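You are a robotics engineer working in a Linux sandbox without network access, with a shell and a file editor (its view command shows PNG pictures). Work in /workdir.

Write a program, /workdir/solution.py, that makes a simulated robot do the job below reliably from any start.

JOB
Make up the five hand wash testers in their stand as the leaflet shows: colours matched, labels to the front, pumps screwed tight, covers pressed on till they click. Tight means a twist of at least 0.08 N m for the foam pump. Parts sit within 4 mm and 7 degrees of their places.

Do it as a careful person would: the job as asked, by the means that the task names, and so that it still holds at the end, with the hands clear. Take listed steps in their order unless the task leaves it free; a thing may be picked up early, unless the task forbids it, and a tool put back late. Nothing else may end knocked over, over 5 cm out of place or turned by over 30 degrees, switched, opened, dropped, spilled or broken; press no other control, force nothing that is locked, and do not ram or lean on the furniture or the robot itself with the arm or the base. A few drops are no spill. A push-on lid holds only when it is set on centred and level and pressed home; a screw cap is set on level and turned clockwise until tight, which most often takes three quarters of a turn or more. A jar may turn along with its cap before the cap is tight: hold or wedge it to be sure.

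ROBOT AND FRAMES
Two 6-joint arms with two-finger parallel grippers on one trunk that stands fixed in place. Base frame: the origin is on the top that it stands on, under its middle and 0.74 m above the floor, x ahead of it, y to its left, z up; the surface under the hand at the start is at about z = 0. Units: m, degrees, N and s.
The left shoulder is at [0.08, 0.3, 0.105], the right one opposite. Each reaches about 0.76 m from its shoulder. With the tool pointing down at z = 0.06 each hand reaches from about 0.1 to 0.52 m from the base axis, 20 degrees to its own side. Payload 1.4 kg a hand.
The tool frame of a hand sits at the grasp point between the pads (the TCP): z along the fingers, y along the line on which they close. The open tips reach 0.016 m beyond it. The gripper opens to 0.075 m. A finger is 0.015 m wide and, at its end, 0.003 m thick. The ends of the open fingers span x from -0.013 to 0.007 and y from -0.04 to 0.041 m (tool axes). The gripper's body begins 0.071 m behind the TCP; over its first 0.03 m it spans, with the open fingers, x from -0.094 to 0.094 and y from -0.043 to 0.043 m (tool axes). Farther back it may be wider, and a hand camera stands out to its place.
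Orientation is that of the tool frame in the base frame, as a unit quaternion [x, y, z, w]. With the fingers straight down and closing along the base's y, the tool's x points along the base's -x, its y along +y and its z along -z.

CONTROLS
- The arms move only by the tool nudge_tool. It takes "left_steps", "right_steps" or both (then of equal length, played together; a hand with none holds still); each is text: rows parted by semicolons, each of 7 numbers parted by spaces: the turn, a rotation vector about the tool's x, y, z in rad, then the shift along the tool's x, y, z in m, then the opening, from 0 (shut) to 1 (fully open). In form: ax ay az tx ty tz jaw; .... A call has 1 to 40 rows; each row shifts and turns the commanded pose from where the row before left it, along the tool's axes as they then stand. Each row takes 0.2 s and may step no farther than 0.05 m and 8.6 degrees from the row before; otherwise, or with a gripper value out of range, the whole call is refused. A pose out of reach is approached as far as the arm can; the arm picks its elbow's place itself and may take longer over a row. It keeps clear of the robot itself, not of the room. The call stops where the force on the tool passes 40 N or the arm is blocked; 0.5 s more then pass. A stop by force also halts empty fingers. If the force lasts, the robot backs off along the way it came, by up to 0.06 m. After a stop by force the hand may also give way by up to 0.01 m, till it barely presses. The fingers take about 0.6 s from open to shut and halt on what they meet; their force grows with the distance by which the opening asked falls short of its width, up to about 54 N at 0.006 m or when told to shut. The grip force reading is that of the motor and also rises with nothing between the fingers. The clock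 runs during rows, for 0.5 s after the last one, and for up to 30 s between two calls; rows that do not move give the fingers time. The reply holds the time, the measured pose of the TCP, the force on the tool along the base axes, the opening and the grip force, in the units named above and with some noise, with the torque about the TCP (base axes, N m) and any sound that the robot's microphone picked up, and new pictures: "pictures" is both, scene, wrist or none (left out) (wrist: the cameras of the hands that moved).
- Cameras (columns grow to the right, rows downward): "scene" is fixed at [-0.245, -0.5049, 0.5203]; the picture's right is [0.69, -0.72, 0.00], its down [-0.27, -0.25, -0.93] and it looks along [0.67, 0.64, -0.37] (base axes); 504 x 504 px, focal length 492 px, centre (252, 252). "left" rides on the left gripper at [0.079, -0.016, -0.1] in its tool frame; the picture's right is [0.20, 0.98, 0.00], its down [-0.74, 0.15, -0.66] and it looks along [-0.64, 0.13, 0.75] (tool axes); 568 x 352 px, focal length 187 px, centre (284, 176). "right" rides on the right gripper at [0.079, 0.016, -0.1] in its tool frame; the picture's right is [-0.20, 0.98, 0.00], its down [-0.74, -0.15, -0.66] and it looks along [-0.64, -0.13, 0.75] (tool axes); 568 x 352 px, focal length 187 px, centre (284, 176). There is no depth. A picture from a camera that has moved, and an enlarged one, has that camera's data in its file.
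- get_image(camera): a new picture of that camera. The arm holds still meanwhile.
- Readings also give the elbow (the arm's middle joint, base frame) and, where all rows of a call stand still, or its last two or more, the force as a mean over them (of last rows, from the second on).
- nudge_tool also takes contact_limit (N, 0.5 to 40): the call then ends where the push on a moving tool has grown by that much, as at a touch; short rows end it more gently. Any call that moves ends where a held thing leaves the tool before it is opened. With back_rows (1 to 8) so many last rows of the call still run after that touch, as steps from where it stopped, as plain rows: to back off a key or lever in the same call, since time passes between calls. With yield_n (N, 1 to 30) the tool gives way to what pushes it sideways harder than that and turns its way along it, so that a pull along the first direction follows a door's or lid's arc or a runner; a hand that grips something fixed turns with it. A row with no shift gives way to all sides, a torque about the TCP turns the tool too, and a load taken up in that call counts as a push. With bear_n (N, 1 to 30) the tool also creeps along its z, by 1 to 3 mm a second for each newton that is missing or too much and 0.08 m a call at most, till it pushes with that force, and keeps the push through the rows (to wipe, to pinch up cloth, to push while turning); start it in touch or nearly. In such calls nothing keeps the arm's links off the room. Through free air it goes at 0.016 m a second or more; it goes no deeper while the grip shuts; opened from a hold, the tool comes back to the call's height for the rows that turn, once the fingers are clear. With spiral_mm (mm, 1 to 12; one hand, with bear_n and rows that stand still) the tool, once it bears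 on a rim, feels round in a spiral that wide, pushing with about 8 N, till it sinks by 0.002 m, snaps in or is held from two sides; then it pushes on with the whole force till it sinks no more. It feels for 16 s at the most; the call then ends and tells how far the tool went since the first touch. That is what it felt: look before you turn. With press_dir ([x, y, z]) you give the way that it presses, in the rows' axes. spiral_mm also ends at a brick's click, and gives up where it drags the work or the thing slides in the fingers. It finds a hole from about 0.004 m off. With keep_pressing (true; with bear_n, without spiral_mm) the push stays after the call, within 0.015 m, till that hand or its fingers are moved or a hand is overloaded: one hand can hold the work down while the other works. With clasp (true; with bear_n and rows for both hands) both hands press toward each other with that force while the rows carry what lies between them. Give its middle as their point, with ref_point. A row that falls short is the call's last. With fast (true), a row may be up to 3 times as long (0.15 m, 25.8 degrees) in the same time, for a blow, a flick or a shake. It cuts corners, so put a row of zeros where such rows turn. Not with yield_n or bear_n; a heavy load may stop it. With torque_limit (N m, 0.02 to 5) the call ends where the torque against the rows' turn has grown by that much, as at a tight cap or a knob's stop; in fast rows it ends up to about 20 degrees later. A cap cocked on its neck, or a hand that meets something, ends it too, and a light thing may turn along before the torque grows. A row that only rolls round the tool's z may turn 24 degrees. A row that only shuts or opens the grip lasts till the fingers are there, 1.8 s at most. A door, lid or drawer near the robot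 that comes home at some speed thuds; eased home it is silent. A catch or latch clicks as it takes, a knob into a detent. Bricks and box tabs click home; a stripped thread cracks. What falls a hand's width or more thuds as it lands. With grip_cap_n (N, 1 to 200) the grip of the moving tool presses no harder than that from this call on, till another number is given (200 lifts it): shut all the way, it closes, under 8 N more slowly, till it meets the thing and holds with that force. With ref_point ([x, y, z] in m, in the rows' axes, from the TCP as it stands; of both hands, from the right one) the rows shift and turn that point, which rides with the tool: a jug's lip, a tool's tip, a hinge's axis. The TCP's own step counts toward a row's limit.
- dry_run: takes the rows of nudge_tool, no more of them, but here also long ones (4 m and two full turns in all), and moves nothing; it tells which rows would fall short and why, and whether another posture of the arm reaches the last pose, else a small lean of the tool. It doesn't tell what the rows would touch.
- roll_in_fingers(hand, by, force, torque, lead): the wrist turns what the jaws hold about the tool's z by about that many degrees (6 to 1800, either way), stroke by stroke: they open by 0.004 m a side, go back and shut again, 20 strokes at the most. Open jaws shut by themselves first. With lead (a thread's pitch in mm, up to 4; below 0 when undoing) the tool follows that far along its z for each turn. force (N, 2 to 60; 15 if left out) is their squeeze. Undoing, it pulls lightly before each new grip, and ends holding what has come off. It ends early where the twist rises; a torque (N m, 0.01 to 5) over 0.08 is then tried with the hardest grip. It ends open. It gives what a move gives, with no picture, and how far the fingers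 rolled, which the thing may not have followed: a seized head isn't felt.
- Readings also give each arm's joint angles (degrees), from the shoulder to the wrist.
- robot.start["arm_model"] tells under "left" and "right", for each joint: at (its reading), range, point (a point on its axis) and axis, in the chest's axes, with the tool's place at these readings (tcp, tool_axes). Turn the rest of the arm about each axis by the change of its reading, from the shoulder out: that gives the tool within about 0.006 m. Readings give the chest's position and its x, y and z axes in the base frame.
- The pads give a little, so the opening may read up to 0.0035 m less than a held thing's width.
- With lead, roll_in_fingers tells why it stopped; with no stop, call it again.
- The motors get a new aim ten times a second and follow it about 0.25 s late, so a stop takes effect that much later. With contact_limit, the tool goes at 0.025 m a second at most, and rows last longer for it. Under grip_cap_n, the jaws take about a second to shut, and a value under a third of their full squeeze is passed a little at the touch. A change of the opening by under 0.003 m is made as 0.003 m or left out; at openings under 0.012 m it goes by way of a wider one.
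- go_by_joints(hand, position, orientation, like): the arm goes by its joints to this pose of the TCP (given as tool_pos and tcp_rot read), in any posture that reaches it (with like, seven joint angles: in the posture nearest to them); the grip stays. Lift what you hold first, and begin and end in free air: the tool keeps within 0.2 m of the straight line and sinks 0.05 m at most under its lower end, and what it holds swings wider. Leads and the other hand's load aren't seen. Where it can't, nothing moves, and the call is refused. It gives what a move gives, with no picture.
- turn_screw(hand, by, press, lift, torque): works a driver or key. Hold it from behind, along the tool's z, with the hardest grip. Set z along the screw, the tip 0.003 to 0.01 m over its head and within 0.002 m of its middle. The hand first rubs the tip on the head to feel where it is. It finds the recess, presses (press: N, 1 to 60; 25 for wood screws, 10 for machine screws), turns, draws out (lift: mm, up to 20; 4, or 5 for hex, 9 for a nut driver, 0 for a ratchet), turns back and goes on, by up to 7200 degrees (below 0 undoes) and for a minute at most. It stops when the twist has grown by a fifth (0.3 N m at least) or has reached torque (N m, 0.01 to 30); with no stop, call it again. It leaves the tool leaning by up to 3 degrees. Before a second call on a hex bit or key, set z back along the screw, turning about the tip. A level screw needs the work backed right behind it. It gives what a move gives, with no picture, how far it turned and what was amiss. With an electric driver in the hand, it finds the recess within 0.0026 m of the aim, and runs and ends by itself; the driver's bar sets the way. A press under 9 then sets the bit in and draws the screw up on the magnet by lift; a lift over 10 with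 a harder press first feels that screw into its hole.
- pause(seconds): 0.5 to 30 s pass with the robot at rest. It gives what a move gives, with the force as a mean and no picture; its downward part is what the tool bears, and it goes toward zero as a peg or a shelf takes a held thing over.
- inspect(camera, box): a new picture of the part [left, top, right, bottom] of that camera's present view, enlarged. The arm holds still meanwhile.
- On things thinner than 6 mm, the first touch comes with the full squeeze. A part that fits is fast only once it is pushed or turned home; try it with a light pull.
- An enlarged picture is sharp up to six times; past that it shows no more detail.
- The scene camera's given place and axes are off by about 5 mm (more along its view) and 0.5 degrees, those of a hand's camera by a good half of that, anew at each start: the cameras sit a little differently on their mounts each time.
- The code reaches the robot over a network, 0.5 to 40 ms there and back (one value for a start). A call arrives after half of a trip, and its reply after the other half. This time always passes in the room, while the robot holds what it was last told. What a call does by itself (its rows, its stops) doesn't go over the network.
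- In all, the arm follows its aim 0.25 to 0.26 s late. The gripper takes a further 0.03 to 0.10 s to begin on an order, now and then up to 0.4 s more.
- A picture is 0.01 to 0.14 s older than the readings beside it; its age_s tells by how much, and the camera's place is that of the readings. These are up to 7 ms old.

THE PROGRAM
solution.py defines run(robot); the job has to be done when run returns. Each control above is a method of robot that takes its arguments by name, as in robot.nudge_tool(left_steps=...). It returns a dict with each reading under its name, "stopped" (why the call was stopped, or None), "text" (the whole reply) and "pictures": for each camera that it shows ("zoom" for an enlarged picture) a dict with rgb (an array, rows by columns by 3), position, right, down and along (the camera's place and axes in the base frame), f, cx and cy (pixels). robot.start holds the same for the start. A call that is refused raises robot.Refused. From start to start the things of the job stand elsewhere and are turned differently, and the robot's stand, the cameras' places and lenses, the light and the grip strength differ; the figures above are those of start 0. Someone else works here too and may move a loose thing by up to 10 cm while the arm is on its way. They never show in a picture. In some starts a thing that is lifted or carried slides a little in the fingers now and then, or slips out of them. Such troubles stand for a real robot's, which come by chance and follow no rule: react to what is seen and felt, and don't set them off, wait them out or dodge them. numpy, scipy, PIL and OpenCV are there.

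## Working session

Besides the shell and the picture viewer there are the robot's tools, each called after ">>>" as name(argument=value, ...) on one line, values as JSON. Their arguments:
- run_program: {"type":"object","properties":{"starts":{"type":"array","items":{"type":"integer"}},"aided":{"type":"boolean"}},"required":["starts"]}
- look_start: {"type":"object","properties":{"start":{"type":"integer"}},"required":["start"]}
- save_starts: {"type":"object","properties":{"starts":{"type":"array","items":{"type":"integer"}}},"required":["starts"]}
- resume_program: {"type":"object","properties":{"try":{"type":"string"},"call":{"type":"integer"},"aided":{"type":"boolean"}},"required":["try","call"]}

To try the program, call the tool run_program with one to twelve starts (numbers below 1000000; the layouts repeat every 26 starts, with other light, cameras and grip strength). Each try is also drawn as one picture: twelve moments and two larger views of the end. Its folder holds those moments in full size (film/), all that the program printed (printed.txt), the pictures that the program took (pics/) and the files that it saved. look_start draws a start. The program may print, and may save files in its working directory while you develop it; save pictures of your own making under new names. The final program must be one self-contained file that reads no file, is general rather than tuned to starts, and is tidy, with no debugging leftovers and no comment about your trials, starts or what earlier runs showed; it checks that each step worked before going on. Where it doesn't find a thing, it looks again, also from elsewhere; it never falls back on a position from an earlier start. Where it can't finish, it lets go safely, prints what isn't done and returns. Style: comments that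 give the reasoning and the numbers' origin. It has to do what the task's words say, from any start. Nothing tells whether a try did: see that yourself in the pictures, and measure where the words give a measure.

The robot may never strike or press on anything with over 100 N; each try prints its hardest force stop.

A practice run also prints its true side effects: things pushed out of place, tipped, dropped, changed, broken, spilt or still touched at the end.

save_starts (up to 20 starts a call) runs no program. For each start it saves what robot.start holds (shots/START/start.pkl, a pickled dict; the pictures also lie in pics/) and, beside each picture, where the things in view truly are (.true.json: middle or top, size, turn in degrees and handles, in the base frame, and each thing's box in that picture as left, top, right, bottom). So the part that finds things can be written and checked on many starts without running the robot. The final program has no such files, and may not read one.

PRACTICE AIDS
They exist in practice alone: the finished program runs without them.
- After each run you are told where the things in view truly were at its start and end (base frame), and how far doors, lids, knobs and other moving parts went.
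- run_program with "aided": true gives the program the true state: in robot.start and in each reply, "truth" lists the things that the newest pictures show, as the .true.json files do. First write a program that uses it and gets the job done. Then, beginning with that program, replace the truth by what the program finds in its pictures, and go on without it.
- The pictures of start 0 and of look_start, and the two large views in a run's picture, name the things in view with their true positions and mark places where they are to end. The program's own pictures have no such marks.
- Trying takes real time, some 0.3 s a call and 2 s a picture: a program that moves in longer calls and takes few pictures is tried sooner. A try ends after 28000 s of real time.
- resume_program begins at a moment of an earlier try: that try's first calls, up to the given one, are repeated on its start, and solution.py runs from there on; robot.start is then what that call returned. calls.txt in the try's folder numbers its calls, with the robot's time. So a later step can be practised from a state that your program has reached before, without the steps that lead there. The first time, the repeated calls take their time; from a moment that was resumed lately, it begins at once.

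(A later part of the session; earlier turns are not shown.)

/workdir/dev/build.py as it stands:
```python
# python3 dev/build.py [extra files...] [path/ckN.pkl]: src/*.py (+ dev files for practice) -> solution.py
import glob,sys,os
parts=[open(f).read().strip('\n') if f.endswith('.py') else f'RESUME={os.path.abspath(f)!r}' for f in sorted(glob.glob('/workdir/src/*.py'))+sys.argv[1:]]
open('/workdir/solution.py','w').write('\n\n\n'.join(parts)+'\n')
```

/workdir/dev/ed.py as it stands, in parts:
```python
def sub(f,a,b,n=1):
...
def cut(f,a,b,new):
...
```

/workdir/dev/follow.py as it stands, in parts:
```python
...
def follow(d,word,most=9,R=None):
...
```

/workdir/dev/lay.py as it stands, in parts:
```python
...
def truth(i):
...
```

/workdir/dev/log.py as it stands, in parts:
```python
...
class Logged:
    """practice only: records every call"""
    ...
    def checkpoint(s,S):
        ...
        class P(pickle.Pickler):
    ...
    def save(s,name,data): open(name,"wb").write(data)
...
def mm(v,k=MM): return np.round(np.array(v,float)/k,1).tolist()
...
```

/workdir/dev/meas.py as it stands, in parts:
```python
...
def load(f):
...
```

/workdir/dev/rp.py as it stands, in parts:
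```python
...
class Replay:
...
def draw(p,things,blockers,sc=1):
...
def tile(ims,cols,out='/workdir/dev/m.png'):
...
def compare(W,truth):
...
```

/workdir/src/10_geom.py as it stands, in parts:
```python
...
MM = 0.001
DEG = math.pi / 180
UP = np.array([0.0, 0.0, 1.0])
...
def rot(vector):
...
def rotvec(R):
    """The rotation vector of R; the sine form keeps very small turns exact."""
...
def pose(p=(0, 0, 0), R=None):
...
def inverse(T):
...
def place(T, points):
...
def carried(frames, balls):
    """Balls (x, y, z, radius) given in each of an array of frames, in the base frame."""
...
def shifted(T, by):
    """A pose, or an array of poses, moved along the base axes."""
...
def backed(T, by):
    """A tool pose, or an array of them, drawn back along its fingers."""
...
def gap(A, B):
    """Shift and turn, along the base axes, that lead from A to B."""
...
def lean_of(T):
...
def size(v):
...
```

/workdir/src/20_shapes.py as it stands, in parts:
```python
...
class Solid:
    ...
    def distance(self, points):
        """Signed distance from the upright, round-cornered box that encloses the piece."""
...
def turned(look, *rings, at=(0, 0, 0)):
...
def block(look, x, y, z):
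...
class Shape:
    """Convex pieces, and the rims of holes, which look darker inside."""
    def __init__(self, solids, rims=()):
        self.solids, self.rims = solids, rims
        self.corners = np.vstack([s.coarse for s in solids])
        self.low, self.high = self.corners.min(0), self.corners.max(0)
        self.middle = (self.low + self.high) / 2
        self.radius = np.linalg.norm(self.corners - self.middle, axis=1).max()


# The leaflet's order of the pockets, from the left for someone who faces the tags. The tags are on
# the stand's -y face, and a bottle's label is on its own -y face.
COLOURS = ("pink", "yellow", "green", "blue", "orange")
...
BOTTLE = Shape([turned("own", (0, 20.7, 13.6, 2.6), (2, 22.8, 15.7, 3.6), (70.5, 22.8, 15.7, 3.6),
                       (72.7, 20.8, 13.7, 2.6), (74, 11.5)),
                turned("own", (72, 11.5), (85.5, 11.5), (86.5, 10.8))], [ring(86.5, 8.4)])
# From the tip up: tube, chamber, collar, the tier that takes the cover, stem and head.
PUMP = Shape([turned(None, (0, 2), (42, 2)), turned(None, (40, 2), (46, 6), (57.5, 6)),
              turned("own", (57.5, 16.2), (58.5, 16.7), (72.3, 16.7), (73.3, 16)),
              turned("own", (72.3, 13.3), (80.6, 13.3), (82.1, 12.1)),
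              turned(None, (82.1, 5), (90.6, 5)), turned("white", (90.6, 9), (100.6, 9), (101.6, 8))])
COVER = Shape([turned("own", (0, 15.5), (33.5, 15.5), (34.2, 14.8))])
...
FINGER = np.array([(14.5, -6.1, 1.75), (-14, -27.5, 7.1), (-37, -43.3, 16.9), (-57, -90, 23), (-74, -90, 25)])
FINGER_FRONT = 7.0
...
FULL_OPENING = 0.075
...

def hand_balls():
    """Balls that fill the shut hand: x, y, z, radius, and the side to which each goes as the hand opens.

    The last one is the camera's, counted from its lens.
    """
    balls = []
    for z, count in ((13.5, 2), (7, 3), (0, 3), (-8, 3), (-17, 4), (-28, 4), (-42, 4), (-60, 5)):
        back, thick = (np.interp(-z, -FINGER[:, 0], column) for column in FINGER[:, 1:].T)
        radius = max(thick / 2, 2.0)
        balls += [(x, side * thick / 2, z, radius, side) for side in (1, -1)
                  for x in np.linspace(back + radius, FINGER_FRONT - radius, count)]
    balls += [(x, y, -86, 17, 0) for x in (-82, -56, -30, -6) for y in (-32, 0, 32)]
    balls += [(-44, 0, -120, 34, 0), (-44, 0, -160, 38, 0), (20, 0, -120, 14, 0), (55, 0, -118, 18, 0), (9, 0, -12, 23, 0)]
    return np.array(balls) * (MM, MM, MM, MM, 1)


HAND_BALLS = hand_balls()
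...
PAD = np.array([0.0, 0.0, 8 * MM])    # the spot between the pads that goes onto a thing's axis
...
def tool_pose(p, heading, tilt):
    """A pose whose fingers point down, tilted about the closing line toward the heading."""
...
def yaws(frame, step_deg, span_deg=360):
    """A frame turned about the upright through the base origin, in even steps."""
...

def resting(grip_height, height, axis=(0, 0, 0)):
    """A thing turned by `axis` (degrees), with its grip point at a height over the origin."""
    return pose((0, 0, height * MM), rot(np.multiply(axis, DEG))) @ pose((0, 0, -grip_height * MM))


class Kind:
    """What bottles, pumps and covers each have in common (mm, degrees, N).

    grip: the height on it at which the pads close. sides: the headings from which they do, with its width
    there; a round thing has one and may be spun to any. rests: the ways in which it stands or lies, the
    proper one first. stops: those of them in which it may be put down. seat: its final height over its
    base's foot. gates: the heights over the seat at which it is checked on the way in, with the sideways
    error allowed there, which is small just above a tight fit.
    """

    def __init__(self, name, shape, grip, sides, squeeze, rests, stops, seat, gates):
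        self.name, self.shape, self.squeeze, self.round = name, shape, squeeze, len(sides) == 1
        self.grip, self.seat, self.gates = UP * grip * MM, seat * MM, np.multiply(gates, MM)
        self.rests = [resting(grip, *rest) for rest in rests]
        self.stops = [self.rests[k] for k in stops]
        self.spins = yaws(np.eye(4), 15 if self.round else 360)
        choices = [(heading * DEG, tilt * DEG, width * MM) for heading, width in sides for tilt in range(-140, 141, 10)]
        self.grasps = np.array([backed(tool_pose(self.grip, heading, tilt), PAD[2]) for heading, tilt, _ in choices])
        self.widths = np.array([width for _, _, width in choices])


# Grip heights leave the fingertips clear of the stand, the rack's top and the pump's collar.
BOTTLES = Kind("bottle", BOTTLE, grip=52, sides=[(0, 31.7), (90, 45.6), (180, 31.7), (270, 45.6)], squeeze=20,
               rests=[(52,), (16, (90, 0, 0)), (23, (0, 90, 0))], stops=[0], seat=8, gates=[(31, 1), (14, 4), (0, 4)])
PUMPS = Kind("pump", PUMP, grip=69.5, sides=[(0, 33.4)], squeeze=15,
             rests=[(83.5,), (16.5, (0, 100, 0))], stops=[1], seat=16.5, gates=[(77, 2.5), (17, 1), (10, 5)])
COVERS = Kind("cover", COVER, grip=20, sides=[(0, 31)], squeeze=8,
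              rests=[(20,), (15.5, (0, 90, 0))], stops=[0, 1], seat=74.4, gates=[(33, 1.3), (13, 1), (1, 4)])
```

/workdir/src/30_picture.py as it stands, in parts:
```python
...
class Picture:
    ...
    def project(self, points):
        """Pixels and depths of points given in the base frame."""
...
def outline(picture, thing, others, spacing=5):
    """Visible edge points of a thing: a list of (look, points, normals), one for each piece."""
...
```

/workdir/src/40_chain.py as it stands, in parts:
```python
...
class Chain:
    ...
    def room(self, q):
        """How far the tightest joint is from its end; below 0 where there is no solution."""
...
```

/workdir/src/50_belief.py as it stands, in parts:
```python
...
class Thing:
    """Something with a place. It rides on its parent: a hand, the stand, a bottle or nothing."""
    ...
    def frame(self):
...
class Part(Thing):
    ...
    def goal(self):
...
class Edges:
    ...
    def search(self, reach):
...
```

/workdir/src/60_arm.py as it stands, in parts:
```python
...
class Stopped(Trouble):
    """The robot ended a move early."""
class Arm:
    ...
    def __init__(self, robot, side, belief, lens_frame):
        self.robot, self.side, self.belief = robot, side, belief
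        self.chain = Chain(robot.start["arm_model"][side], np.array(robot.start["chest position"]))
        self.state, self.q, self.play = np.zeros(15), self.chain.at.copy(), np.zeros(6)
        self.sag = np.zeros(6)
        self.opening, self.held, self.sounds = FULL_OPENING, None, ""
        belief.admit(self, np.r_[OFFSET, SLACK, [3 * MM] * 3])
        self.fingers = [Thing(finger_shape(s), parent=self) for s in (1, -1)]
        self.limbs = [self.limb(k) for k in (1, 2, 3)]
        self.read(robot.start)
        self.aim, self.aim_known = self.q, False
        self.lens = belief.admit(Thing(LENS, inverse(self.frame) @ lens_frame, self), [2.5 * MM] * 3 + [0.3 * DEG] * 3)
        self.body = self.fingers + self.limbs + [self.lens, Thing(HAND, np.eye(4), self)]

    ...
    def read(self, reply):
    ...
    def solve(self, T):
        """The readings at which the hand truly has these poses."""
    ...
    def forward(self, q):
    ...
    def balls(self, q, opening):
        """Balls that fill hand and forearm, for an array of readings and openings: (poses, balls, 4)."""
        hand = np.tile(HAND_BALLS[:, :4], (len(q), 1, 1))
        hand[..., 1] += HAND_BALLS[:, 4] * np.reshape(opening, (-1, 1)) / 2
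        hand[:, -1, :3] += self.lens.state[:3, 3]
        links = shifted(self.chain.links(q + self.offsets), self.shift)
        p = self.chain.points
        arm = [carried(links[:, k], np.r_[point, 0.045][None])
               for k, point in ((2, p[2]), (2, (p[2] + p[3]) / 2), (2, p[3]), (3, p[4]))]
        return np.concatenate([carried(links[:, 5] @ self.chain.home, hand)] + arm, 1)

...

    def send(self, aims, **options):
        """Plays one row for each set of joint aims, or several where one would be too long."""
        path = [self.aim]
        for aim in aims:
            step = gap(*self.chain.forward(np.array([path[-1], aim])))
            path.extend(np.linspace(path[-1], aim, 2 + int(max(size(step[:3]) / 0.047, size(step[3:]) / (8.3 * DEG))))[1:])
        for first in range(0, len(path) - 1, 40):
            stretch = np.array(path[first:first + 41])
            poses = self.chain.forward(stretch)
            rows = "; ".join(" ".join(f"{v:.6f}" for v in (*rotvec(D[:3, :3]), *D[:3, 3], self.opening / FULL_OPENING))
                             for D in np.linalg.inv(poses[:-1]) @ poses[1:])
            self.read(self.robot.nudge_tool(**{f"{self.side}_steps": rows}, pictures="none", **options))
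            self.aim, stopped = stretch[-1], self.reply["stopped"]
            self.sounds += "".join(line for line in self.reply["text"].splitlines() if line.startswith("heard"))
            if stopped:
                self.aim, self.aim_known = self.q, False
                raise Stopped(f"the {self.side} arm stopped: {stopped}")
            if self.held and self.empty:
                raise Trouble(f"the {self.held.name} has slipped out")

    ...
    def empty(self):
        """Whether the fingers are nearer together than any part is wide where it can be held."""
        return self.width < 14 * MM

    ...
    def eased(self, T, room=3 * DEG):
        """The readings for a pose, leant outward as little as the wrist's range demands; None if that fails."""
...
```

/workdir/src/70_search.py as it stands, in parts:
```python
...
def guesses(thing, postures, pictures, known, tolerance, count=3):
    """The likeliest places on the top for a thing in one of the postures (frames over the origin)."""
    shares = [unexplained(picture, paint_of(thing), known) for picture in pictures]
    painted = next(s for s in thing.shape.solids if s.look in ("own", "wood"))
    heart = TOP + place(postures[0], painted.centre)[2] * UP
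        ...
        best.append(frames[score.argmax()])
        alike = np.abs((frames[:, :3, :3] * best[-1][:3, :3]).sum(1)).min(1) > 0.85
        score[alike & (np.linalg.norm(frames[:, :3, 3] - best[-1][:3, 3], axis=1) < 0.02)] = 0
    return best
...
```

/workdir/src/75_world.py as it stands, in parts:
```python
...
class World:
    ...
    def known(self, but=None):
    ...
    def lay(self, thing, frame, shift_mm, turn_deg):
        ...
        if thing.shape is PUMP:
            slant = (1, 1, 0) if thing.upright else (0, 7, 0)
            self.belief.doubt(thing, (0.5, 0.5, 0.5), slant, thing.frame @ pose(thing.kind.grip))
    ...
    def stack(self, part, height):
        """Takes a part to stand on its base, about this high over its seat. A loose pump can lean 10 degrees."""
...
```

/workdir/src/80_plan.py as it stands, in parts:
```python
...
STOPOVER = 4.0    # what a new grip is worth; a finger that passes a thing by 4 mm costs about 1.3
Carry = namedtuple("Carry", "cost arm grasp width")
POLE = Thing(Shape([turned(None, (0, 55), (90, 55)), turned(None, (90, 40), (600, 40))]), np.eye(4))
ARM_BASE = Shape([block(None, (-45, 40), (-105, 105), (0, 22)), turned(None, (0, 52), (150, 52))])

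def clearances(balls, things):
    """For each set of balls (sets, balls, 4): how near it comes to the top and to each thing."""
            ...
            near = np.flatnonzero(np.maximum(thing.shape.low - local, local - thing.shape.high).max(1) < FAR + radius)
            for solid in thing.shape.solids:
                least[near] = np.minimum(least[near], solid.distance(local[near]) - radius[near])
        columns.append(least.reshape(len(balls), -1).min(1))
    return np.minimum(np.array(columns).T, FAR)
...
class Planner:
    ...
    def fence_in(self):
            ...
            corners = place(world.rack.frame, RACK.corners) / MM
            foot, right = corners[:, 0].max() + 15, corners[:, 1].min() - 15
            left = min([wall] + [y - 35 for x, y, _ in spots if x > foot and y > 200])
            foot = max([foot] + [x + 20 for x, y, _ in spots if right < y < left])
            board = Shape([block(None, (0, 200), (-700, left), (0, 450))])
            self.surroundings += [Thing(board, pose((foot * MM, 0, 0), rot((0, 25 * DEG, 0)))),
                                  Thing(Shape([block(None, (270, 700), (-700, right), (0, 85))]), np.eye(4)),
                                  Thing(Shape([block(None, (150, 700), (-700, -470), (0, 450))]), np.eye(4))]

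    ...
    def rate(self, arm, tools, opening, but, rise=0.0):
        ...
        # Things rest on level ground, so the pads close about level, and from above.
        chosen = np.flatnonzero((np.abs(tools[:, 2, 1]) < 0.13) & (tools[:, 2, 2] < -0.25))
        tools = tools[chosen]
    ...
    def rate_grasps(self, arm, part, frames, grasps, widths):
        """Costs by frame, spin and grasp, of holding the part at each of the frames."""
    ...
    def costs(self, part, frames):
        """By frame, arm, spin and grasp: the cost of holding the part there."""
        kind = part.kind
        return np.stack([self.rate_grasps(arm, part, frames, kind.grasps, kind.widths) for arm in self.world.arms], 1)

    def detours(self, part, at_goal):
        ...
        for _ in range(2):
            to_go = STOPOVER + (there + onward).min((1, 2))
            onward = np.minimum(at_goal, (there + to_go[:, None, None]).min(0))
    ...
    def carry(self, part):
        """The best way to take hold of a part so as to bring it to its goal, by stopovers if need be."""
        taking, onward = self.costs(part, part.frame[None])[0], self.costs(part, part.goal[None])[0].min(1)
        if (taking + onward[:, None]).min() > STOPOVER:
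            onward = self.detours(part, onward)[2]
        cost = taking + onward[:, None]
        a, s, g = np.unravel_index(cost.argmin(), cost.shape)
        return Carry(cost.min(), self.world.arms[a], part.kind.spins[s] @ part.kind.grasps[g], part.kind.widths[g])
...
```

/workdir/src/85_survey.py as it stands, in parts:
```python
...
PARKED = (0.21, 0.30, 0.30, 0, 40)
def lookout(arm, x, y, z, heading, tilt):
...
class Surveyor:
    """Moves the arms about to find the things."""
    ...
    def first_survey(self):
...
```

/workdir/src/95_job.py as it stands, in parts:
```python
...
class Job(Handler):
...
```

```bash
cd /workdir && python3 - <<'E'
import pickle,numpy as np
np.set_printoptions(precision=1,suppress=True,linewidth=200)
M=pickle.load(open('runs/025_start1/moves.pkl','rb'))
k=[i for i,m in enumerate(M) if m[0]=='right' and abs(np.degrees(m[-1][5])+48.8)<.3][0]
for m in M[k-4:k+7]: print(m[0],'from',np.degrees(m[1]),'to',np.degrees(m[2]),'got',np.degrees(m[-1]),'sag',np.degrees(m[3]))
E
python3 dev/calls.py runs/025_start1 right 568 583 | cut -c1-230
```

```text
right from [ 17.1 -28.5 147.3  55.6  60.8 -70.2] to [ 17.1 -28.9 147.   55.2  61.1 -70.3] got [ 17.1 -28.6 147.2  55.5  60.9 -70.3] sag [ 0.3  0.4  0.3  0.2 -0.4  0.1]
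right from [ 17.1 -28.6 147.2  55.5  60.9 -70.3] to [ 17.2 -28.9 147.   55.2  61.1 -70.3] got [ 17.4 -28.9 147.2  55.4  61.3 -70.3] sag [ 0.3  0.3  0.3  0.1 -0.4  0.1]
right from [ 17.4 -28.9 147.2  55.4  61.3 -70.3] to [ 16.9 -27.1 150.6  50.1  60.9 -70.3] got [ 16.8 -27.2 150.   52.1  60.4 -70.3] sag [ 0.3  0.3  0.3  0.1 -0.4  0.1]
right from [ 16.9 -27.3 150.4  51.5  60.4 -70.2] to [  5.8 -29.6 139.1  71.2  59.7 -82.9] got [  5.8 -29.8 139.5  71.3  59.6 -82.6] sag [ 0.3  0.3  0.3  0.1 -0.4  0.1]
right from [  5.8 -29.8 139.5  71.3  59.6 -82.6] to [-32.1 -11.8 144.5  71.8  58.   52.3] got [ -7.7 -25.8 130.6  84.8  55.7 -48.8] sag [ 0.3  0.3  0.3  0.1 -0.4  0.1]
right from [ -7.7 -25.8 130.6  84.8  55.7 -48.8] to [-24.  -11.2 151.8  58.9  56.3  61.2] got [ -9.9 -27.2 133.4  83.8  55.3 -59.4] sag [-1.5  1.5  1.5 -1.5  0.3  1.5]
right from [ -9.9 -27.2 133.4  83.8  55.3 -59.4] to [-19.8 -10.2 155.3  51.5  54.9  66.3] got [-11.1 -25.3 134.8  81.7  54.8 -60.7] sag [-1.5  1.5  1.5 -1.5  0.3  1.5]
right from [-11.1 -25.3 134.8  81.7  54.8 -60.7] to [-19.6 -10.5 155.3  51.7  55.3  66.4] got [-17.3 -26.8 134.8  87.2  55.4 -96.6] sag [-1.5  1.5  1.5 -1.5  0.3  1.5]
right from [-17.3 -26.8 134.8  87.2  55.4 -96.6] to [-19.6 -10.5 155.3  51.6  54.9  66.4] got [-15.8 -25.8 135.3  83.8  55.6 -84.9] sag [-1.5  1.5  1.5 -1.5  0.3  1.5]
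right from [-15.8 -25.8 135.3  83.8  55.6 -84.9] to [-19.6 -10.5 155.3  51.6  54.9  66.4] got [ -21.3  -26.   134.9   87.3   56.6 -115.3] sag [-1.5  1.5  1.5 -1.5  0.3  1.5]
right from [ -21.3  -26.   134.9   87.3   56.6 -115.3] to [ -1.4 -36.7  92.7  84.   88.2   0.4] got [ -21.3  -26.   134.9   87.3   56.6 -115.3] sag [-1.5  1.5  1.5 -1.5  0.3  1.5]
568 inspect ['stopped', 'text', '6.00 times; it has an f, cx and cy of its own', 'truth', 'pictures'] 6.00 times; it has an f, cx and cy of its own
569 nudge 891.8 [ 16.5 -27.1 148.1  56.3  60.5 -70.3] [ 178.1 -217.2   25.5] F [ 1.5  0.6 -0.2] 19 rows sum [-28.59   9.66 -52.05] [126.84 273.49 -38.65] 
570 get_image ['stopped', 'text', 'taken', 'truth', 'pictures'] taken
571 inspect ['stopped', 'text', '3.83 times; it has an f, cx and cy of its own', 'truth', 'pictures'] 3.83 times; it has an f, cx and cy of its own
572 inspect ['stopped', 'text', '6.00 times; it has an f, cx and cy of its own', 'truth', 'pictures'] 6.00 times; it has an f, cx and cy of its own
573 nudge 893.8 [ 17.1 -28.1 147.8  56.1  60.6 -70.5] [ 181.7 -214.8   28.9] F [-0.7 -1.7 -0.4] 4 rows sum [ 0.46 -0.14 -1.29] [-3.89 -2.21 -1.82] 
574 nudge 895.1 [ 17.  -28.5 147.4  55.9  60.8 -70.1] [ 184.7 -214.5   31.4] F [ 0.5 -0.4  0.3] 4 rows sum [ 0.63 -0.05 -0.19] [-1.15 -2.11 -1.47] 
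575 nudge 896.4 [ 17.1 -28.5 147.3  55.6  60.8 -70.2] [ 186.8 -214.1   32.1] F [1.5 1.1 0.5] 4 rows sum [ 0.41 -0.02 -0.37] [-0.69 -1.51 -0.9 ] 
576 nudge 897.8 [ 17.1 -28.6 147.2  55.5  60.9 -70.3] [ 187.3 -213.9   32.4] F [-1.1 -0.3 -0.8] 4 rows sum [ 0.26  0.01 -0.04] [-0.52 -0.65 -0.67] 
577 nudge 899.1 [ 17.4 -28.9 147.2  55.4  61.3 -70.3] [ 188.3 -214.1   32.7] F [-0.1  0.2  0.8] 4 rows sum [ 0.13 -0.04 -0.14] [-0.42 -0.25 -0.32] 
578 nudge 900.6 [ 16.8 -27.2 150.1  52.1  60.4 -70.3] [ 184.8 -214.4   17.9] F [-1.2  0.4  4.3] 5 rows sum [-0.07 -0.18  0.33] [ 9.25 -0.95 15.72] 
579 nudge 902.3 [ 16.9 -27.3 150.4  51.5  60.4 -70.2] [ 184.7 -214.    16.4] F [ 0.3 -0.9  4.3] 5 rows sum [0. 0. 0.] [0. 0. 0.] 
580 nudge 904.2 [  5.8 -29.8 139.6  71.3  59.6 -82.6] [ 184.1 -240.5   68.5] F [-1.2  1.6  0.2] 7 rows sum [-0.71 -0.65  0.56] [ -5.05   6.18 -60.04] 
581 get_image ['stopped', 'text', 'taken', 'truth', 'pictures'] taken
582 nudge 907.6 [ -7.7 -25.8 130.6  84.7  55.7 -48.8] [ 158.7 -246.7  116.2] F [0.1 0.  2.1] 31 rows sum [ -6.86 -20.69 178.75] [-75.26  65.1   -8.49] 
```

```bash
cd /workdir && cat > dev/x10.py <<'E'
def MAIN(J):
    robot=J.world.robot; rng=np.random.default_rng(1); out=[]
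    for arm in J.arms:
        arm.follow([arm.eased(shifted(arm.frame, (-0.02, 0, 0.09))), lookout(arm, *PARKED)])
    for arm in J.arms:
        sg=1 if arm.side=='left' else -1; n=0
        while n<160:
            T=tool_pose((rng.uniform(.1,.3),sg*rng.uniform(-.15,.36),rng.uniform(.02,.2)),rng.uniform(-math.pi,math.pi),rng.uniform(-65,65)*DEG)
            q=arm.chain.solve(T)
            if arm.chain.room(q)<2*DEG or clearances(arm.balls(q[None],.05),[])[0,0]<.003: continue
            n+=1; path=np.linspace(arm.aim,q,41); P=arm.chain.forward(path)
            rows="; ".join(" ".join(f"{v:.6f}" for v in (*rotvec(D[:3,:3]),*D[:3,3],.66)) for D in np.linalg.inv(P[:-1])@P[1:])
            try: r=robot.dry_run(**{arm.side+'_steps':rows})['text']
            except robot.Refused as e: r='REF '+str(e)
            out.append((arm.side,path,r))
    robot.save('dry.pkl',pickle.dumps(out))
E
python3 dev/build.py dev/log.py dev/full.py dev/x10.py
```

```text
(no output)
```

>>> run_program(starts=[9], aided=true)

```text
start 9: the program ran to its end; ended at 18 s after 324 calls; force stops 0; side effects: none; picture: runs/027_start9/film.png
truly, at the start (base frame, m): tester stand middle [0.153, 0.031, 0.017], turned -95.0 degrees; tester bottle middle [0.362, 0.189, 0.044], turned -78.0 degrees; tester bottle middle [0.368, 0.378, 0.044], turned 106.0 degrees; tester bottle middle [0.259, -0.016, 0.044], turned 34.0 degrees; tester bottle middle [0.524, 0.372, 0.044], turned -10.0 degrees; tester bottle middle [0.171, 0.326, 0.044], turned -73.0 degrees; foam pump middle [0.357, -0.062, 0.065], turned -91.0 degrees; pump cover middle [0.257, 0.233, 0.017], turned 110.0 degrees; foam pump middle [0.363, -0.254, 0.022], turned 138.0 degrees; pump cover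 middle [0.264, 0.153, 0.017], turned 111.0 degrees; foam pump middle [0.358, -0.012, 0.065], turned 9.0 degrees; pump cover middle [0.354, 0.275, 0.017], turned 91.0 degrees; foam pump middle [0.356, -0.112, 0.065], turned 59.0 degrees; pump cover middle [0.252, 0.092, 0.017], turned 76.0 degrees; foam pump middle [0.355, -0.162, 0.065], turned 109.0 degrees; pump cover middle [0.3, 0.37, 0.017], turned 82.0 degrees
truly, at the end (base frame, m): tester stand middle [0.153, 0.031, 0.017], turned -95.0 degrees; tester bottle middle [0.362, 0.189, 0.044], turned -78.0 degrees; tester bottle middle [0.368, 0.378, 0.044], turned 106.0 degrees; tester bottle middle [0.259, -0.016, 0.044], turned 34.0 degrees; tester bottle middle [0.524, 0.372, 0.044], turned -10.0 degrees; tester bottle middle [0.171, 0.326, 0.044], turned -73.0 degrees; foam pump middle [0.357, -0.062, 0.065], turned -91.0 degrees; pump cover middle [0.257, 0.233, 0.017], turned 110.0 degrees; foam pump middle [0.363, -0.254, 0.022], turned 138.0 degrees; pump cover middle [0.264, 0.153, 0.017], turned 111.0 degrees; foam pump middle [0.358, -0.012, 0.065], turned 9.0 degrees; pump cover middle [0.354, 0.275, 0.017], turned 91.0 degrees; foam pump middle [0.356, -0.112, 0.065], turned 59.0 degrees; pump cover middle [0.252, 0.092, 0.017], turned 76.0 degrees; foam pump middle [0.355, -0.162, 0.065], turned 109.0 degrees; pump cover middle [0.3, 0.37, 0.017], turned 82.0 degrees
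cpu 2 wall 36
```

```bash
cd /workdir && python3 - <<'E'
import pickle,re,collections,numpy as np
np.set_printoptions(precision=0,suppress=True,linewidth=200)
D=pickle.load(open('runs/027_start9/dry.pkl','rb'))
C=collections.Counter(re.sub(r'[-\d.]+','#',t)[:400] for s,p,t in D)
for l,c in C.most_common(14): print(c,l)
E
```

```text
268 every row is in reach
4 left hand would fall short: row # (row #: the arm would meet the robot's body; short by # m and # degrees; no clear posture reaches the last pose from here; it does with the tool turned by [#, #, #] degrees about the base axes)
4 left hand would fall short: row #, # (row #: the arm would meet the robot's body; short by # m and # degrees; no clear posture reaches the last pose from here; it does with the tool turned by [#, #, #] degrees about the base axes)
4 right hand would fall short: row #, # (row #: the arm would meet the robot's body; short by # m and # degrees; no clear posture reaches the last pose from here; it does with the tool turned by [#, #, #] degrees about the base axes)
3 left hand would fall short: row #, #, #, #, # (row #: the arm would meet the robot's body; short by # m and # degrees; no clear posture reaches the last pose from here; it does with the tool turned by [#, #, #] degrees about the base axes)
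3 left hand would fall short: row #, #, #, #, #, # (row #: the arm would meet the robot's body; short by # m and # degrees; no clear posture reaches the last pose from here; it does with the tool turned by [#, #, #] degrees about the base axes)
2 left hand would fall short: row #, #, #, #, #, #, #, #, # (row #: the arm would meet the robot's body; short by # m and # degrees; no clear posture reaches the last pose from here)
2 left hand would fall short: row #, #, #, #, #, #, #, #, #, #, # (row #: the arm would meet the robot's body; short by # m and # degrees; no clear posture reaches the last pose from here)
2 left hand would fall short: row #, #, #, #, #, #, #, # (row #: the arm would meet the robot's body; short by # m and # degrees; no clear posture reaches the last pose from here)
2 right hand would fall short: row #, #, #, #, #, #, #, #, #, #, #, #, #, #, # (row #: the arm would meet the robot's body; short by # m and # degrees; no clear posture reaches the last pose from here)
2 right hand would fall short: row # (row #: the arm would meet the robot's body; short by # m and # degrees; no clear posture reaches the last pose from here; it does with the tool turned by [#, #, #] degrees about the base axes)
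2 right hand would fall short: row #, #, #, #, #, #, #, #, # (row #: the arm would meet the robot's body; short by # m and # degrees; no clear posture reaches the last pose from here; it does with the tool turned by [#, #, #] degrees about the base axes)
2 right hand would fall short: row #, #, #, #, #, # (row #: the arm would meet the robot's body; short by # m and # degrees; no clear posture reaches the last pose from here)
1 left hand would fall short: row #, #, #, #, #, #, # (row #: the arm would meet the robot's body; short by # m and # degrees; no clear posture reaches the last pose from here)
```

```bash
cd /workdir && cat > dev/t25.py <<'E'
exec(open('/workdir/dev/rp.py').read()); import re
D=pickle.load(open('runs/027_start9/dry.pkl','rb'))
class R: start=pickle.load(open(f'/workdir/shots/9/start.pkl','rb'))
S=Surveyor(R); P=S.planner
def feats(arm,q):
    B=arm.balls(q,.05); n=len(HAND_BALLS)
    links=arm.chain.links(q); p=arm.chain.points
    out={}
    def cl(balls,th):
        loc=place(inverse(th.frame),balls[...,:3].reshape(-1,3)); d=np.min([s.distance(loc) for s in th.shape.solids],0).reshape(balls.shape[:2])-balls[...,3]
        return d
    own=P.fixed[1 if arm.side=='left' else 2]; oth=P.fixed[2 if arm.side=='left' else 1]
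    def seg(a,b):
        c=B[:,:n,:3]-a[:,None]; u=(b-a)[:,None]; t=np.clip((c*u).sum(-1)/(u*u).sum(-1),0,1); return np.linalg.norm(c-t[...,None]*u,axis=-1)-B[:,:n,3]
    pt=lambda k,x: links[:,k,:3,:3]@x+links[:,k,:3,3]
    return dict(pole=cl(B,POLE),own=cl(B[:,:n],own),oth=cl(B,oth),upper=seg(pt(1,p[1]),pt(1,p[2])),fore=seg(pt(2,p[2]),pt(2,p[3])))
good=[];bad=[]
for side,path,t in D:
    arm=S.arms[side=='right']; F=feats(arm,path); m=re.search(r'short: row (\d+)',t); k=int(m.group(1)) if m else 41
    good.append([F[x][:k].min() for x in F])
    if m:
        print(side[0],k,np.degrees(path[k]).round(),' '.join(f'{x} {F[x][k].min()*1e3:.0f}/{F[x][k].argmin()}' for x in F),re.search(r'\(row \d+: ([^;]*)',t).group(1)[-12:])
print(len(HAND_BALLS),np.sort(np.array(good),0)[:6]*1e3)
E
python3 dev/t25.py
```

```text
l 32 [-49. -46. 145.  69.  71.  82.] pole 95/73 own 17/61 oth 410/73 upper 59/47 fore 42/69 robot's body
l 32 [ 31. -16. 131.  76.  92.  -4.] pole 197/54 own 35/72 oth 382/51 upper 26/72 fore 42/69 robot's body
l 40 [ 97. -15. 146.  52. 123. -84.] pole 13/76 own 38/51 oth 276/76 upper 103/59 fore 41/69 robot's body
l 39 [-31. -36. 140.  76. 103.  91.] pole 151/73 own 19/49 oth 474/73 upper 57/40 fore 42/69 robot's body
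l 40 [-12.  17. 130.  78.  96.  -5.] pole 271/73 own 7/3 oth 496/55 upper 25/72 fore 42/69 robot's body
l 39 [ 43. -20. 135.  59.  89.  -9.] pole 163/53 own -6/72 oth 332/51 upper 35/72 fore 42/69 robot's body
l 36 [ 30. -41. 144.  68. 102. -99.] pole 206/75 own 19/56 oth 409/58 upper 56/51 fore 42/69 robot's body
l 34 [-52. -20. 138.  74.  80.  24.] pole 159/73 own 20/1 oth 488/73 upper 53/41 fore 42/69 robot's body
l 35 [ 20. -61. 146.  66. 112.  34.] pole 170/72 own -14/71 oth 423/72 upper 38/71 fore 42/69 robot's body
l 35 [  6. -26. 135.  62.  89. -18.] pole 225/74 own -1/72 oth 459/51 upper 36/72 fore 42/69 robot's body
l 30 [ 39. -45. 132.  75.  89.  -6.] pole 177/56 own 29/72 oth 397/51 upper 24/72 fore 42/69 robot's body
l 36 [123. -20. 146.  71. 120. -47.] pole 69/46 own 18/65 oth 324/46 upper 58/54 fore 42/69 robot's body
l 29 [-10. -56. 144.  75.  56.  73.] pole 146/72 own 6/58 oth 389/1 upper 55/46 fore 41/69 robot's body
l 35 [-27. -31. 144.  69.  62. -91.] pole 167/73 own 29/65 oth 475/51 upper 62/55 fore 42/69 robot's body
l 40 [ -7. -55. 134.  71.  67. -34.] pole 205/74 own 2/72 oth 458/2 upper 37/72 fore 42/69 robot's body
l 36 [ 78.  -9. 144.  65. 126. -45.] pole 59/76 own 26/51 oth 277/76 upper 78/65 fore 41/69 robot's body
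l 39 [ 84.  26. 103.  69. 107. -39.] pole 2/56 own 131/3 oth 129/76 upper 153/72 fore 42/69 robot's body
l 38 [ 97.  16. 117.  46. 123. -83.] pole -59/75 own 169/51 oth 131/46 upper 230/69 fore 41/69 robot's body
l 32 [-13. -39. 137.  58.  90.   1.] pole 195/73 own -6/72 oth 484/72 upper 33/72 fore 42/69 robot's body
l 30 [ 16. -50. 140.  70.  56. -55.] pole 167/51 own -11/72 oth 393/2 upper 42/72 fore 41/69 robot's body
l 33 [ 47. -45. 142.  69. 101.  49.] pole 137/72 own 9/67 oth 383/45 upper 54/50 fore 42/69 robot's body
l 20 [ 78. -27. 131.  80.  97.  -5.] pole 68/76 own 29/3 oth 337/51 upper 23/72 fore 42/69 robot's body
l 39 [ 96. -34. 141.  77. 121. -79.] pole 62/76 own 22/56 oth 341/46 upper 59/51 fore 42/69 robot's body
l 37 [ 61. -32. 143.  67. 105.  89.] pole 57/72 own 15/1 oth 308/72 upper 67/50 fore 42/69 robot's body
l 40 [107. -23. 142.  66. 105. -70.] pole 32/76 own 25/2 oth 309/46 upper 78/54 fore 42/69 robot's body
l 31 [ 36. -49. 135.  62.  90.  -1.] pole 188/62 own 6/72 oth 396/2 upper 33/72 fore 42/69 robot's body
l 38 [  5. -56. 145.  40.  50. -27.] pole 221/51 own 3/72 oth 401/3 upper 40/72 fore 41/69 robot's body
l 33 [ 96. -34. 158.  43. 139. -81.] pole 58/76 own 30/51 oth 297/46 upper 82/69 fore 40/69 robot's body
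l 28 [  0. -48. 132.  82. 104.  60.] pole 160/72 own 4/41 oth 407/72 upper 52/18 fore 42/69 robot's body
l 26 [-40. -50. 137.  70.  52. -48.] pole 114/73 own -20/72 oth 418/73 upper 36/72 fore 41/69 robot's body
r 26 [-65. -45. 134.  79.  87.  40.] pole 64/73 own 7/45 oth 381/73 upper 55/37 fore 42/69 robot's body
r 31 [-67.  -3. 132.  72.  81.  11.] pole 227/73 own 17/2 oth 547/72 upper 52/72 fore 42/69 robot's body
r 40 [ 54. -27. 145.  69. 109. 112.] pole 59/72 own 23/15 oth 279/72 upper 60/53 fore 42/69 robot's body
r 39 [ 51. -35. 137.  79. 115.  93.] pole 89/72 own 18/55 oth 328/72 upper 58/45 fore 42/69 robot's body
r 28 [ 38. -41. 136.  83. 116.  80.] pole 121/72 own 1/55 oth 363/72 upper 49/37 fore 41/69 robot's body
r 40 [ 92.  11. 133.  77. 118. -28.] pole -21/75 own 34/38 oth 226/76 upper 69/72 fore 42/69 robot's body
r 39 [118. -58. 137.  79. 151.  63.] pole 132/46 own -10/72 oth 367/1 upper 35/72 fore 39/69 robot's body
r 31 [ 34. -45. 139.  54.  72. -27.] pole 162/46 own -16/72 oth 364/0 upper 38/72 fore 42/69 robot's body
r 38 [ 97.  25. 113.  46. 146. -79.] pole -41/75 own 191/58 oth 105/51 upper 218/72 fore 40/69 robot's body
r 23 [ 78. -26. 130.  82.  97.  -7.] pole 68/76 own 22/1 oth 338/76 upper 22/72 fore 42/69 robot's body
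r 39 [-10.  -9. 144.  80.  52.  39.] pole 162/3 own 21/65 oth 368/1 upper 59/53 fore 41/69 robot's body
r 32 [  2. -35. 137.  54.  90.  -1.] pole 220/74 own -16/72 oth 473/50 upper 35/72 fore 42/69 robot's body
r 26 [ 52. -14. 133.  75.  98.  -8.] pole 141/58 own 30/72 oth 333/58 upper 22/72 fore 42/69 robot's body
r 32 [ 43. -58. 134.  62.  71. -19.] pole 131/46 own 2/72 oth 367/0 upper 34/72 fore 42/69 robot's body
r 36 [-42. -52. 138.  80.  64. 101.] pole 107/73 own 1/51 oth 409/73 upper 57/51 fore 42/69 robot's body
r 39 [ 31. -26. 134.  71.  90. -14.] pole 199/47 own 20/72 oth 384/46 upper 25/72 fore 42/69 robot's body
r 33 [ 24. -36. 141.  71.  72. -83.] pole 174/46 own 24/67 oth 391/51 upper 61/50 fore 42/69 robot's body
r 40 [-26. -47. 137.  79. 106.  55.] pole 160/73 own -1/55 oth 432/72 upper 46/37 fore 42/69 robot's body
r 35 [ 60.   0. 132.  83. 104. -13.] pole 118/76 own 7/1 oth 291/76 upper 27/72 fore 42/69 robot's body
r 35 [ -5. -15. 138.  75.  77.  24.] pole 191/72 own 17/3 oth 424/1 upper 52/45 fore 42/69 robot's body
r 32 [-27. -55. 143.  73. 101.  36.] pole 156/73 own -3/55 oth 425/72 upper 42/45 fore 42/69 robot's body
r 35 [ 60. -31. 140.  83. 119. -49.] pole 129/76 own 9/49 oth 369/76 upper 55/47 fore 41/69 robot's body
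73 [[-46.43 -13.9   31.57  25.99  38.79]
 [-42.1  -13.54  32.01  26.52  38.86]
 [-37.74 -12.37  35.84  27.42  39.09]
 [-31.96 -12.29  39.73  27.65  39.33]
 [-29.9  -11.89  68.99  27.74  39.34]
 [-28.23 -10.16  80.38  27.92  39.38]]
```

```bash
cd /workdir && cp -r src /tmp/src_ctx4 && python3 - <<'E'
import sys; sys.path.insert(0,'dev')
from ed import *
sub('20_shapes.py','PUMP = Shape([turned(None, (0, 2), (42, 2)), turned(None, (40, 2), (46, 6), (57.5, 6)),','PUMP = Shape([turned("white", (0, 2), (42, 2)), turned("white", (40, 2), (46, 6), (57.5, 6)),')
sub('20_shapes.py','''        self.radius = np.linalg.norm(self.corners - self.middle, axis=1).max()
''','''        self.radius = np.linalg.norm(self.corners - self.middle, axis=1).max()

    def distance(self, points):
        return np.min([solid.distance(points) for solid in self.solids], 0)
''')
cut('20_shapes.py','def hand_balls():','DOWN = ','''def shut_hand():
    """Balls that fill the shut hand: x, y, z, radius, and the side to which each goes as the hand opens.

    The last one is the camera's, counted from its lens.
    """
    balls = []
    for z, count in ((13.5, 2), (7, 3), (0, 3), (-8, 3), (-17, 4), (-28, 4), (-42, 4), (-60, 5)):
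        back, thick = (np.interp(-z, -FINGER[:, 0], column) for column in FINGER[:, 1:].T)
        radius = max(thick / 2, 2.0)
        balls += [(x, side * thick / 2, z, radius, side) for side in (1, -1)
                  for x in np.linspace(back + radius, FINGER_FRONT - radius, count)]
    balls += [(x, y, -86, 17, 0) for x in (-82, -56, -30, -6) for y in (-32, 0, 32)]
    balls += [(-44, 0, -120, 34, 0), (-44, 0, -160, 38, 0), (20, 0, -120, 14, 0), (55, 0, -118, 18, 0), (9, 0, -12, 23, 0)]
    return np.array(balls) * (MM, MM, MM, MM, 1)


def hand_balls(openings):
    """The hand's balls (x, y, z, radius) for each of the openings."""
    balls = np.tile(SHUT_HAND[:, :4], (len(openings), 1, 1))
    balls[..., 1] += np.outer(openings, SHUT_HAND[:, 4]) / 2
    return balls


SHUT_HAND = shut_hand()
''')
cut('20_shapes.py','def resting(',None,'''class Kind:
    """What bottles, pumps and covers each have in common (mm, degrees, N).

    holds: where the pads may close on it, the usual place first: height, heading, width, and a cost for a
    poor hold. A round thing has one heading and may be spun to any. rests: the ways in which it stands
    or lies, the proper one first: the usual hold's height then, and the turn. stops: those of them in which
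    it may be put down. seat: its final height over its base's foot. gates: the heights over the seat at
    which it is checked on the way in, each with the sideways error allowed there, which is small just
    above a tight fit, and with the height over which it must have been caught on a rim.
    """

    def __init__(self, name, shape, holds, squeeze, rests, stops, seat, gates):
        self.name, self.shape, self.squeeze = name, shape, squeeze
        self.grip, self.seat, self.gates = UP * holds[0][0] * MM, seat * MM, np.multiply(gates, MM)
        self.rests = [pose(UP * height * MM, rot(np.multiply(turn, DEG))) @ pose(-self.grip) for height, *turn in rests]
        self.stops = [self.rests[k] for k in stops]
        self.round = not any(hold[1] for hold in holds)
        self.spins = yaws(np.eye(4), 15 if self.round else 360)
        height, heading, width, cost, tilt = np.array([(*hold, tilt) for hold in holds for tilt in range(-140, 141, 10)]).T
        grasps = backed(np.array([tool_pose(UP * z * MM, a * DEG, b * DEG) for z, a, b in zip(height, heading, tilt)]), PAD[2])
        # On a thin place the fingers must not meet a thicker one.
        balls = carried(grasps, hand_balls((width + 4) * MM)[:, :-1])
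        free = np.array([(shape.distance(each[:, :3]) > each[:, 3]).all() for each in balls])
        self.grasps, self.widths, self.costs = grasps[free], width[free] * MM, cost[free]


# The usual holds leave the fingertips clear of the stand, the rack's top and the pump's collar. A pump that
# lies too near something for a finger to pass its collar is taken by its head or its tube. It lies on
# the collar's upper edge and on its head, with the tube 16 degrees up.
BOTTLES = Kind("bottle", BOTTLE, holds=[(52, 0, 31.7, 0), (52, 90, 45.6, 0), (52, 180, 31.7, 0), (52, 270, 45.6, 0)],
               squeeze=20, rests=[(52, 0, 0, 0), (16, 90, 0, 0), (23, 0, 90, 0)], stops=[0],
               seat=8, gates=[(33, 1, 60), (14, 4, 22), (0, 4, 9)])
PUMPS = Kind("pump", PUMP, holds=[(69.5, 0, 33.4, 0), (96.5, 0, 19, 3), (15, 0, 4, 3), (28, 0, 4, 3)],
             squeeze=15, rests=[(83.5, 0, 0, 0), (16.8, 0, 106, 0)], stops=[1],
             seat=16.5, gates=[(77, 2.5, 100), (17, 1, 22), (10, 5, 15)])
COVERS = Kind("cover", COVER, holds=[(20, 0, 31, 0)],
              squeeze=8, rests=[(20, 0, 0, 0), (15.5, 0, 90, 0)], stops=[0, 1],
              seat=74.4, gates=[(33, 1.3, 60), (13, 1, 19), (1, 4, 6)])
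''')
sub('60_arm.py','''        hand = np.tile(HAND_BALLS[:, :4], (len(q), 1, 1))
        hand[..., 1] += HAND_BALLS[:, 4] * np.reshape(opening, (-1, 1)) / 2
''','''        hand = hand_balls(np.broadcast_to(opening, len(q)))
''')
sub('60_arm.py','self.opening, self.held, self.sounds = FULL_OPENING, None, ""','self.opening, self.held, self.hold_width, self.sounds = FULL_OPENING, None, 0.0, ""')
cut('60_arm.py','    def send(','        for first in','''    def steps(self, start, end):
        """Joint aims that lead from start to end, each within one row's reach of the last."""
        step = gap(*self.chain.forward(np.array([start, end])))
        if size(step[:3]) < 0.048 and size(step[3:]) < 8.4 * DEG:
            return [end]
        return self.steps(start, (start + end) / 2) + self.steps((start + end) / 2, end)

    def send(self, aims, **options):
        """Plays one row for each set of joint aims, or several where one would be too long."""
        path = [self.aim]
        for aim in aims:
            path += self.steps(path[-1], aim)
''')
sub('60_arm.py','''        """Whether the fingers are nearer together than any part is wide where it can be held."""
        return self.width < 14 * MM''','''        """Whether the fingers are far nearer together than what they last took is wide."""
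        return self.width < 0.4 * self.hold_width''')
sub('60_arm.py','''**options)
        if free:''','''**options)
        if np.abs(rows[-1] - self.q).max() > 8 * DEG:
            self.aim, self.aim_known = self.q, False
            raise Stopped(f"the {self.side} arm fell short")
        if free:''')
sub('80_plan.py','''POLE = Thing(Shape([turned(None, (0, 55), (90, 55)), turned(None, (90, 40), (600, 40))]), np.eye(4))
ARM_BASE = Shape([block(None, (-45, 40), (-105, 105), (0, 22)), turned(None, (0, 52), (150, 52))])''',
'''# The robot's own parts, with the room that it keeps round them by its dry runs: 12 and 33 mm.
POLE = Thing(Shape([turned(None, (0, 67), (90, 67)), turned(None, (90, 52), (600, 52))]), np.eye(4))
ARM_BASE = Shape([block(None, (-45, 40), (-105, 105), (0, 22)), turned(None, (0, 85), (170, 85))])''')
sub('80_plan.py','''            for solid in thing.shape.solids:
                least[near] = np.minimum(least[near], solid.distance(local[near]) - radius[near])
''','''            least[near] = thing.shape.distance(local[near]) - radius[near]
''')
sub('80_plan.py','''            foot, right = corners[:, 0].max() + 15, corners[:, 1].min() - 15
''','''            (near, right, _), foot = corners.min(0), corners[:, 0].max() + 15
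''')
sub('80_plan.py','''            self.surroundings += [Thing(board, pose((foot * MM, 0, 0), rot((0, 25 * DEG, 0)))),
                                  Thing(Shape([block(None, (270, 700), (-700, right), (0, 85))]), np.eye(4)),
''','''            tray = Shape([block(None, (near - 100, 700), (-700, right - 50), (0, 16)),
                          block(None, (near - 100, 700), (-700, right - 68), (0, 64))])
            self.surroundings += [Thing(board, pose((foot * MM, 0, 0), rot((0, 25 * DEG, 0)))), Thing(tray, np.eye(4)),
''')
sub('80_plan.py','(np.abs(tools[:, 2, 1]) < 0.13)','(np.abs(tools[:, 2, 1]) < 0.3)')
sub('80_plan.py','''        return np.stack([self.rate_grasps(arm, part, frames, kind.grasps, kind.widths) for arm in self.world.arms], 1)''',
'''        return np.stack([self.rate_grasps(arm, part, frames, kind.grasps, kind.widths) for arm in self.world.arms], 1)''')
sub('80_plan.py','''        cost = taking + onward[:, None]
''','''        cost = taking + onward[:, None]
''')
sub('80_plan.py','taking, onward = self.costs(part, part.frame[None])[0], self.costs(part, part.goal[None])[0].min(1)','taking = self.costs(part, part.frame[None])[0] + part.kind.costs\n        onward = self.costs(part, part.goal[None])[0].min(1)')
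sub('80_plan.py','to_go = STOPOVER + (there + onward).min((1, 2))','to_go = STOPOVER + (there + part.kind.costs + onward).min((1, 2))')
sub('70_search.py','''        alike = np.abs((frames[:, :3, :3] * best[-1][:3, :3]).sum(1)).min(1) > 0.85
''','''        cosines = (frames[:, :3, :3] * best[-1][:3, :3]).sum(1)
        alike = (np.abs(cosines[:, 0]) > 0.85) & (cosines[:, 2] > 0.85)
''')
sub('75_world.py','slant = (1, 1, 0) if thing.upright else (0, 7, 0)','slant = (1, 1, 0) if thing.upright else (0, 6, 0)')
E
grep -n "HAND_BALLS\|resting" src/*.py dev/full.py
cat > dev/t26.py <<'E'
# survey replay: yellow pump vs truth; saves beliefs for the planner
exec(open('/workdir/dev/rp.py').read()); exec(open('/workdir/dev/log.py').read())
from lay import truth
for d in sys.argv[1:]:
    R=Replay(d); S=Job(R); W=S.world; t=time.time(); i=int(d.split('start')[1])%26
    try: st=S.first_survey()
    except End: print(d,'short'); continue
    p=W.pumps[1]; T=[x for x in truth(i) if x['name']=='foam pump' and x['tilt']>40]
    print(i,'%.0fs'%(time.time()-t),compare(W,truth(i)),'| lean %.0f'%(lean_of(p.frame)/DEG),T and T[0]['tilt'],'heading %.0f'%(math.atan2(p.frame[1,2],p.frame[0,2])/DEG),T and mm(T[0]['centre']-place(p.frame,PUMP.middle)),flush=True)
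    os.makedirs(f'/tmp/b{i}',exist_ok=True); os.chdir(f'/tmp/b{i}'); R.calls=[]; R.base=0; Logged.checkpoint(R,S); os.chdir('/workdir')
E
(python3 dev/t26.py runs/026_start{5,6,8,9,11,13,14} > /tmp/a.txt 2>&1 & python3 dev/t26.py runs/026_start{19,20,24} runs/025_start{1,2,4,15} > /tmp/b.txt 2>&1; wait; cat /tmp/a.txt /tmp/b.txt)
```

```text
5 33s gauge -1,-1,0.1 median 0.9 bad [] missing [] | lean 110 106 heading 170 [1.2, 0.9, -2.6]
6 44s gauge 2,-1,0.3 median 0.9 bad [] missing [] | lean 104 106 heading 171 [3.8, 0.7, 1.0]
8 45s gauge 3,0,-0.1 median 0.7 bad ['yellow pump:7mm'] missing [] | lean 110 92 heading 140 [1.6, 4.7, -4.8]
9 84s gauge -0,0,-0.1 median 1.2 bad [] missing [] | lean 107 106 heading -136 [-0.6, 0.6, 0.3]
11 42s gauge 1,-1,0.2 median 1.0 bad [] missing [] | lean 106 106 heading 164 [2.7, 2.3, 0.2]
13 31s gauge -0,-2,0.1 median 1.1 bad [] missing [] | lean 1 106 heading -141 [37.0, 308.5, -42.8]
14 29s gauge 1,-1,-0.0 median 0.6 bad ['yellow pump:4mm'] missing [] | lean 119 106 heading 7 [1.1, 1.0, -3.4]
19 33s gauge -2,-2,-0.1 median 0.8 bad [] missing [] | lean 101 100 heading -178 [-2.1, -1.0, -0.1]
20 41s gauge -2,-1,-0.1 median 0.8 bad [] missing [] | lean 115 106 heading 169 [-2.5, 0.8, -2.8]
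24 33s gauge -1,-4,0.2 median 1.0 bad ['yellow pump:8mm'] missing [] | lean 121 106 heading 163 [2.0, 0.8, -6.5]
1 39s gauge 1,-2,0.2 median 0.9 bad [] missing [] | lean 118 106 heading -149 [0.8, 0.0, -3.4]
2 30s gauge -1,-1,0.0 median 0.8 bad [] missing [] | lean 105 106 heading 156 [0.0, -0.7, 0.3]
4 35s gauge -1,-0,0.0 median 0.9 bad ['yellow pump:4mm'] missing [] | lean 118 106 heading -12 [-1.4, 1.8, -3.8]
15 38s gauge -0,1,-0.0 median 1.2 bad [] missing [] | lean 98 93 heading 133 [0.1, 2.3, -1.3]
```

```bash
cd /workdir && cat > dev/crop2.py <<'E'
# python3 dev/crop2.py part RUN ... : crops round a part in the survey's stills where it shows best
exec(open('/workdir/dev/rp.py').read())
ims=[]
for d in sys.argv[2:]:
    R=Replay('runs/'+d); S=Job(R); W=S.world; st=S.first_survey(); t=[p for p in W.things if p.name==sys.argv[1]][0]
    n=[sum(len(x[1]) for x in outline(p,t,W.known()+p.screens)) for p in st]; print(d,n,lean_of(t.frame)/DEG)
    for k in np.argsort(n)[::-1][:4]:
        p=st[k]; px,dep=p.project(place(t.frame,t.shape.middle)[None]); x,y=px[0]; r=.065*p.f/dep[0]*4; M=np.float32([[200/r,0,200-4*x*200/r],[0,200/r,200-4*y*200/r]])
        ims.append(cv2.warpAffine(draw(p,W.known(),W.known(),4),M,(400,400),flags=cv2.INTER_CUBIC))
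tile(ims,4)
E
python3 dev/crop2.py "yellow pump" 026_start24 026_start8 026_start14
```

```text
026_start24 [0, 0, 23, 6, 0, 16, 10, 25, 24, 0, 24, 36] 121.33772834337337
026_start8 [0, 0, 37, 16, 0, 18, 16, 21, 23, 0, 30, 34] 109.68245036558936
026_start14 [15, 0, 57, 0, 0, 6, 4, 20, 13, 3, 21, 24] 118.81948378340608
```

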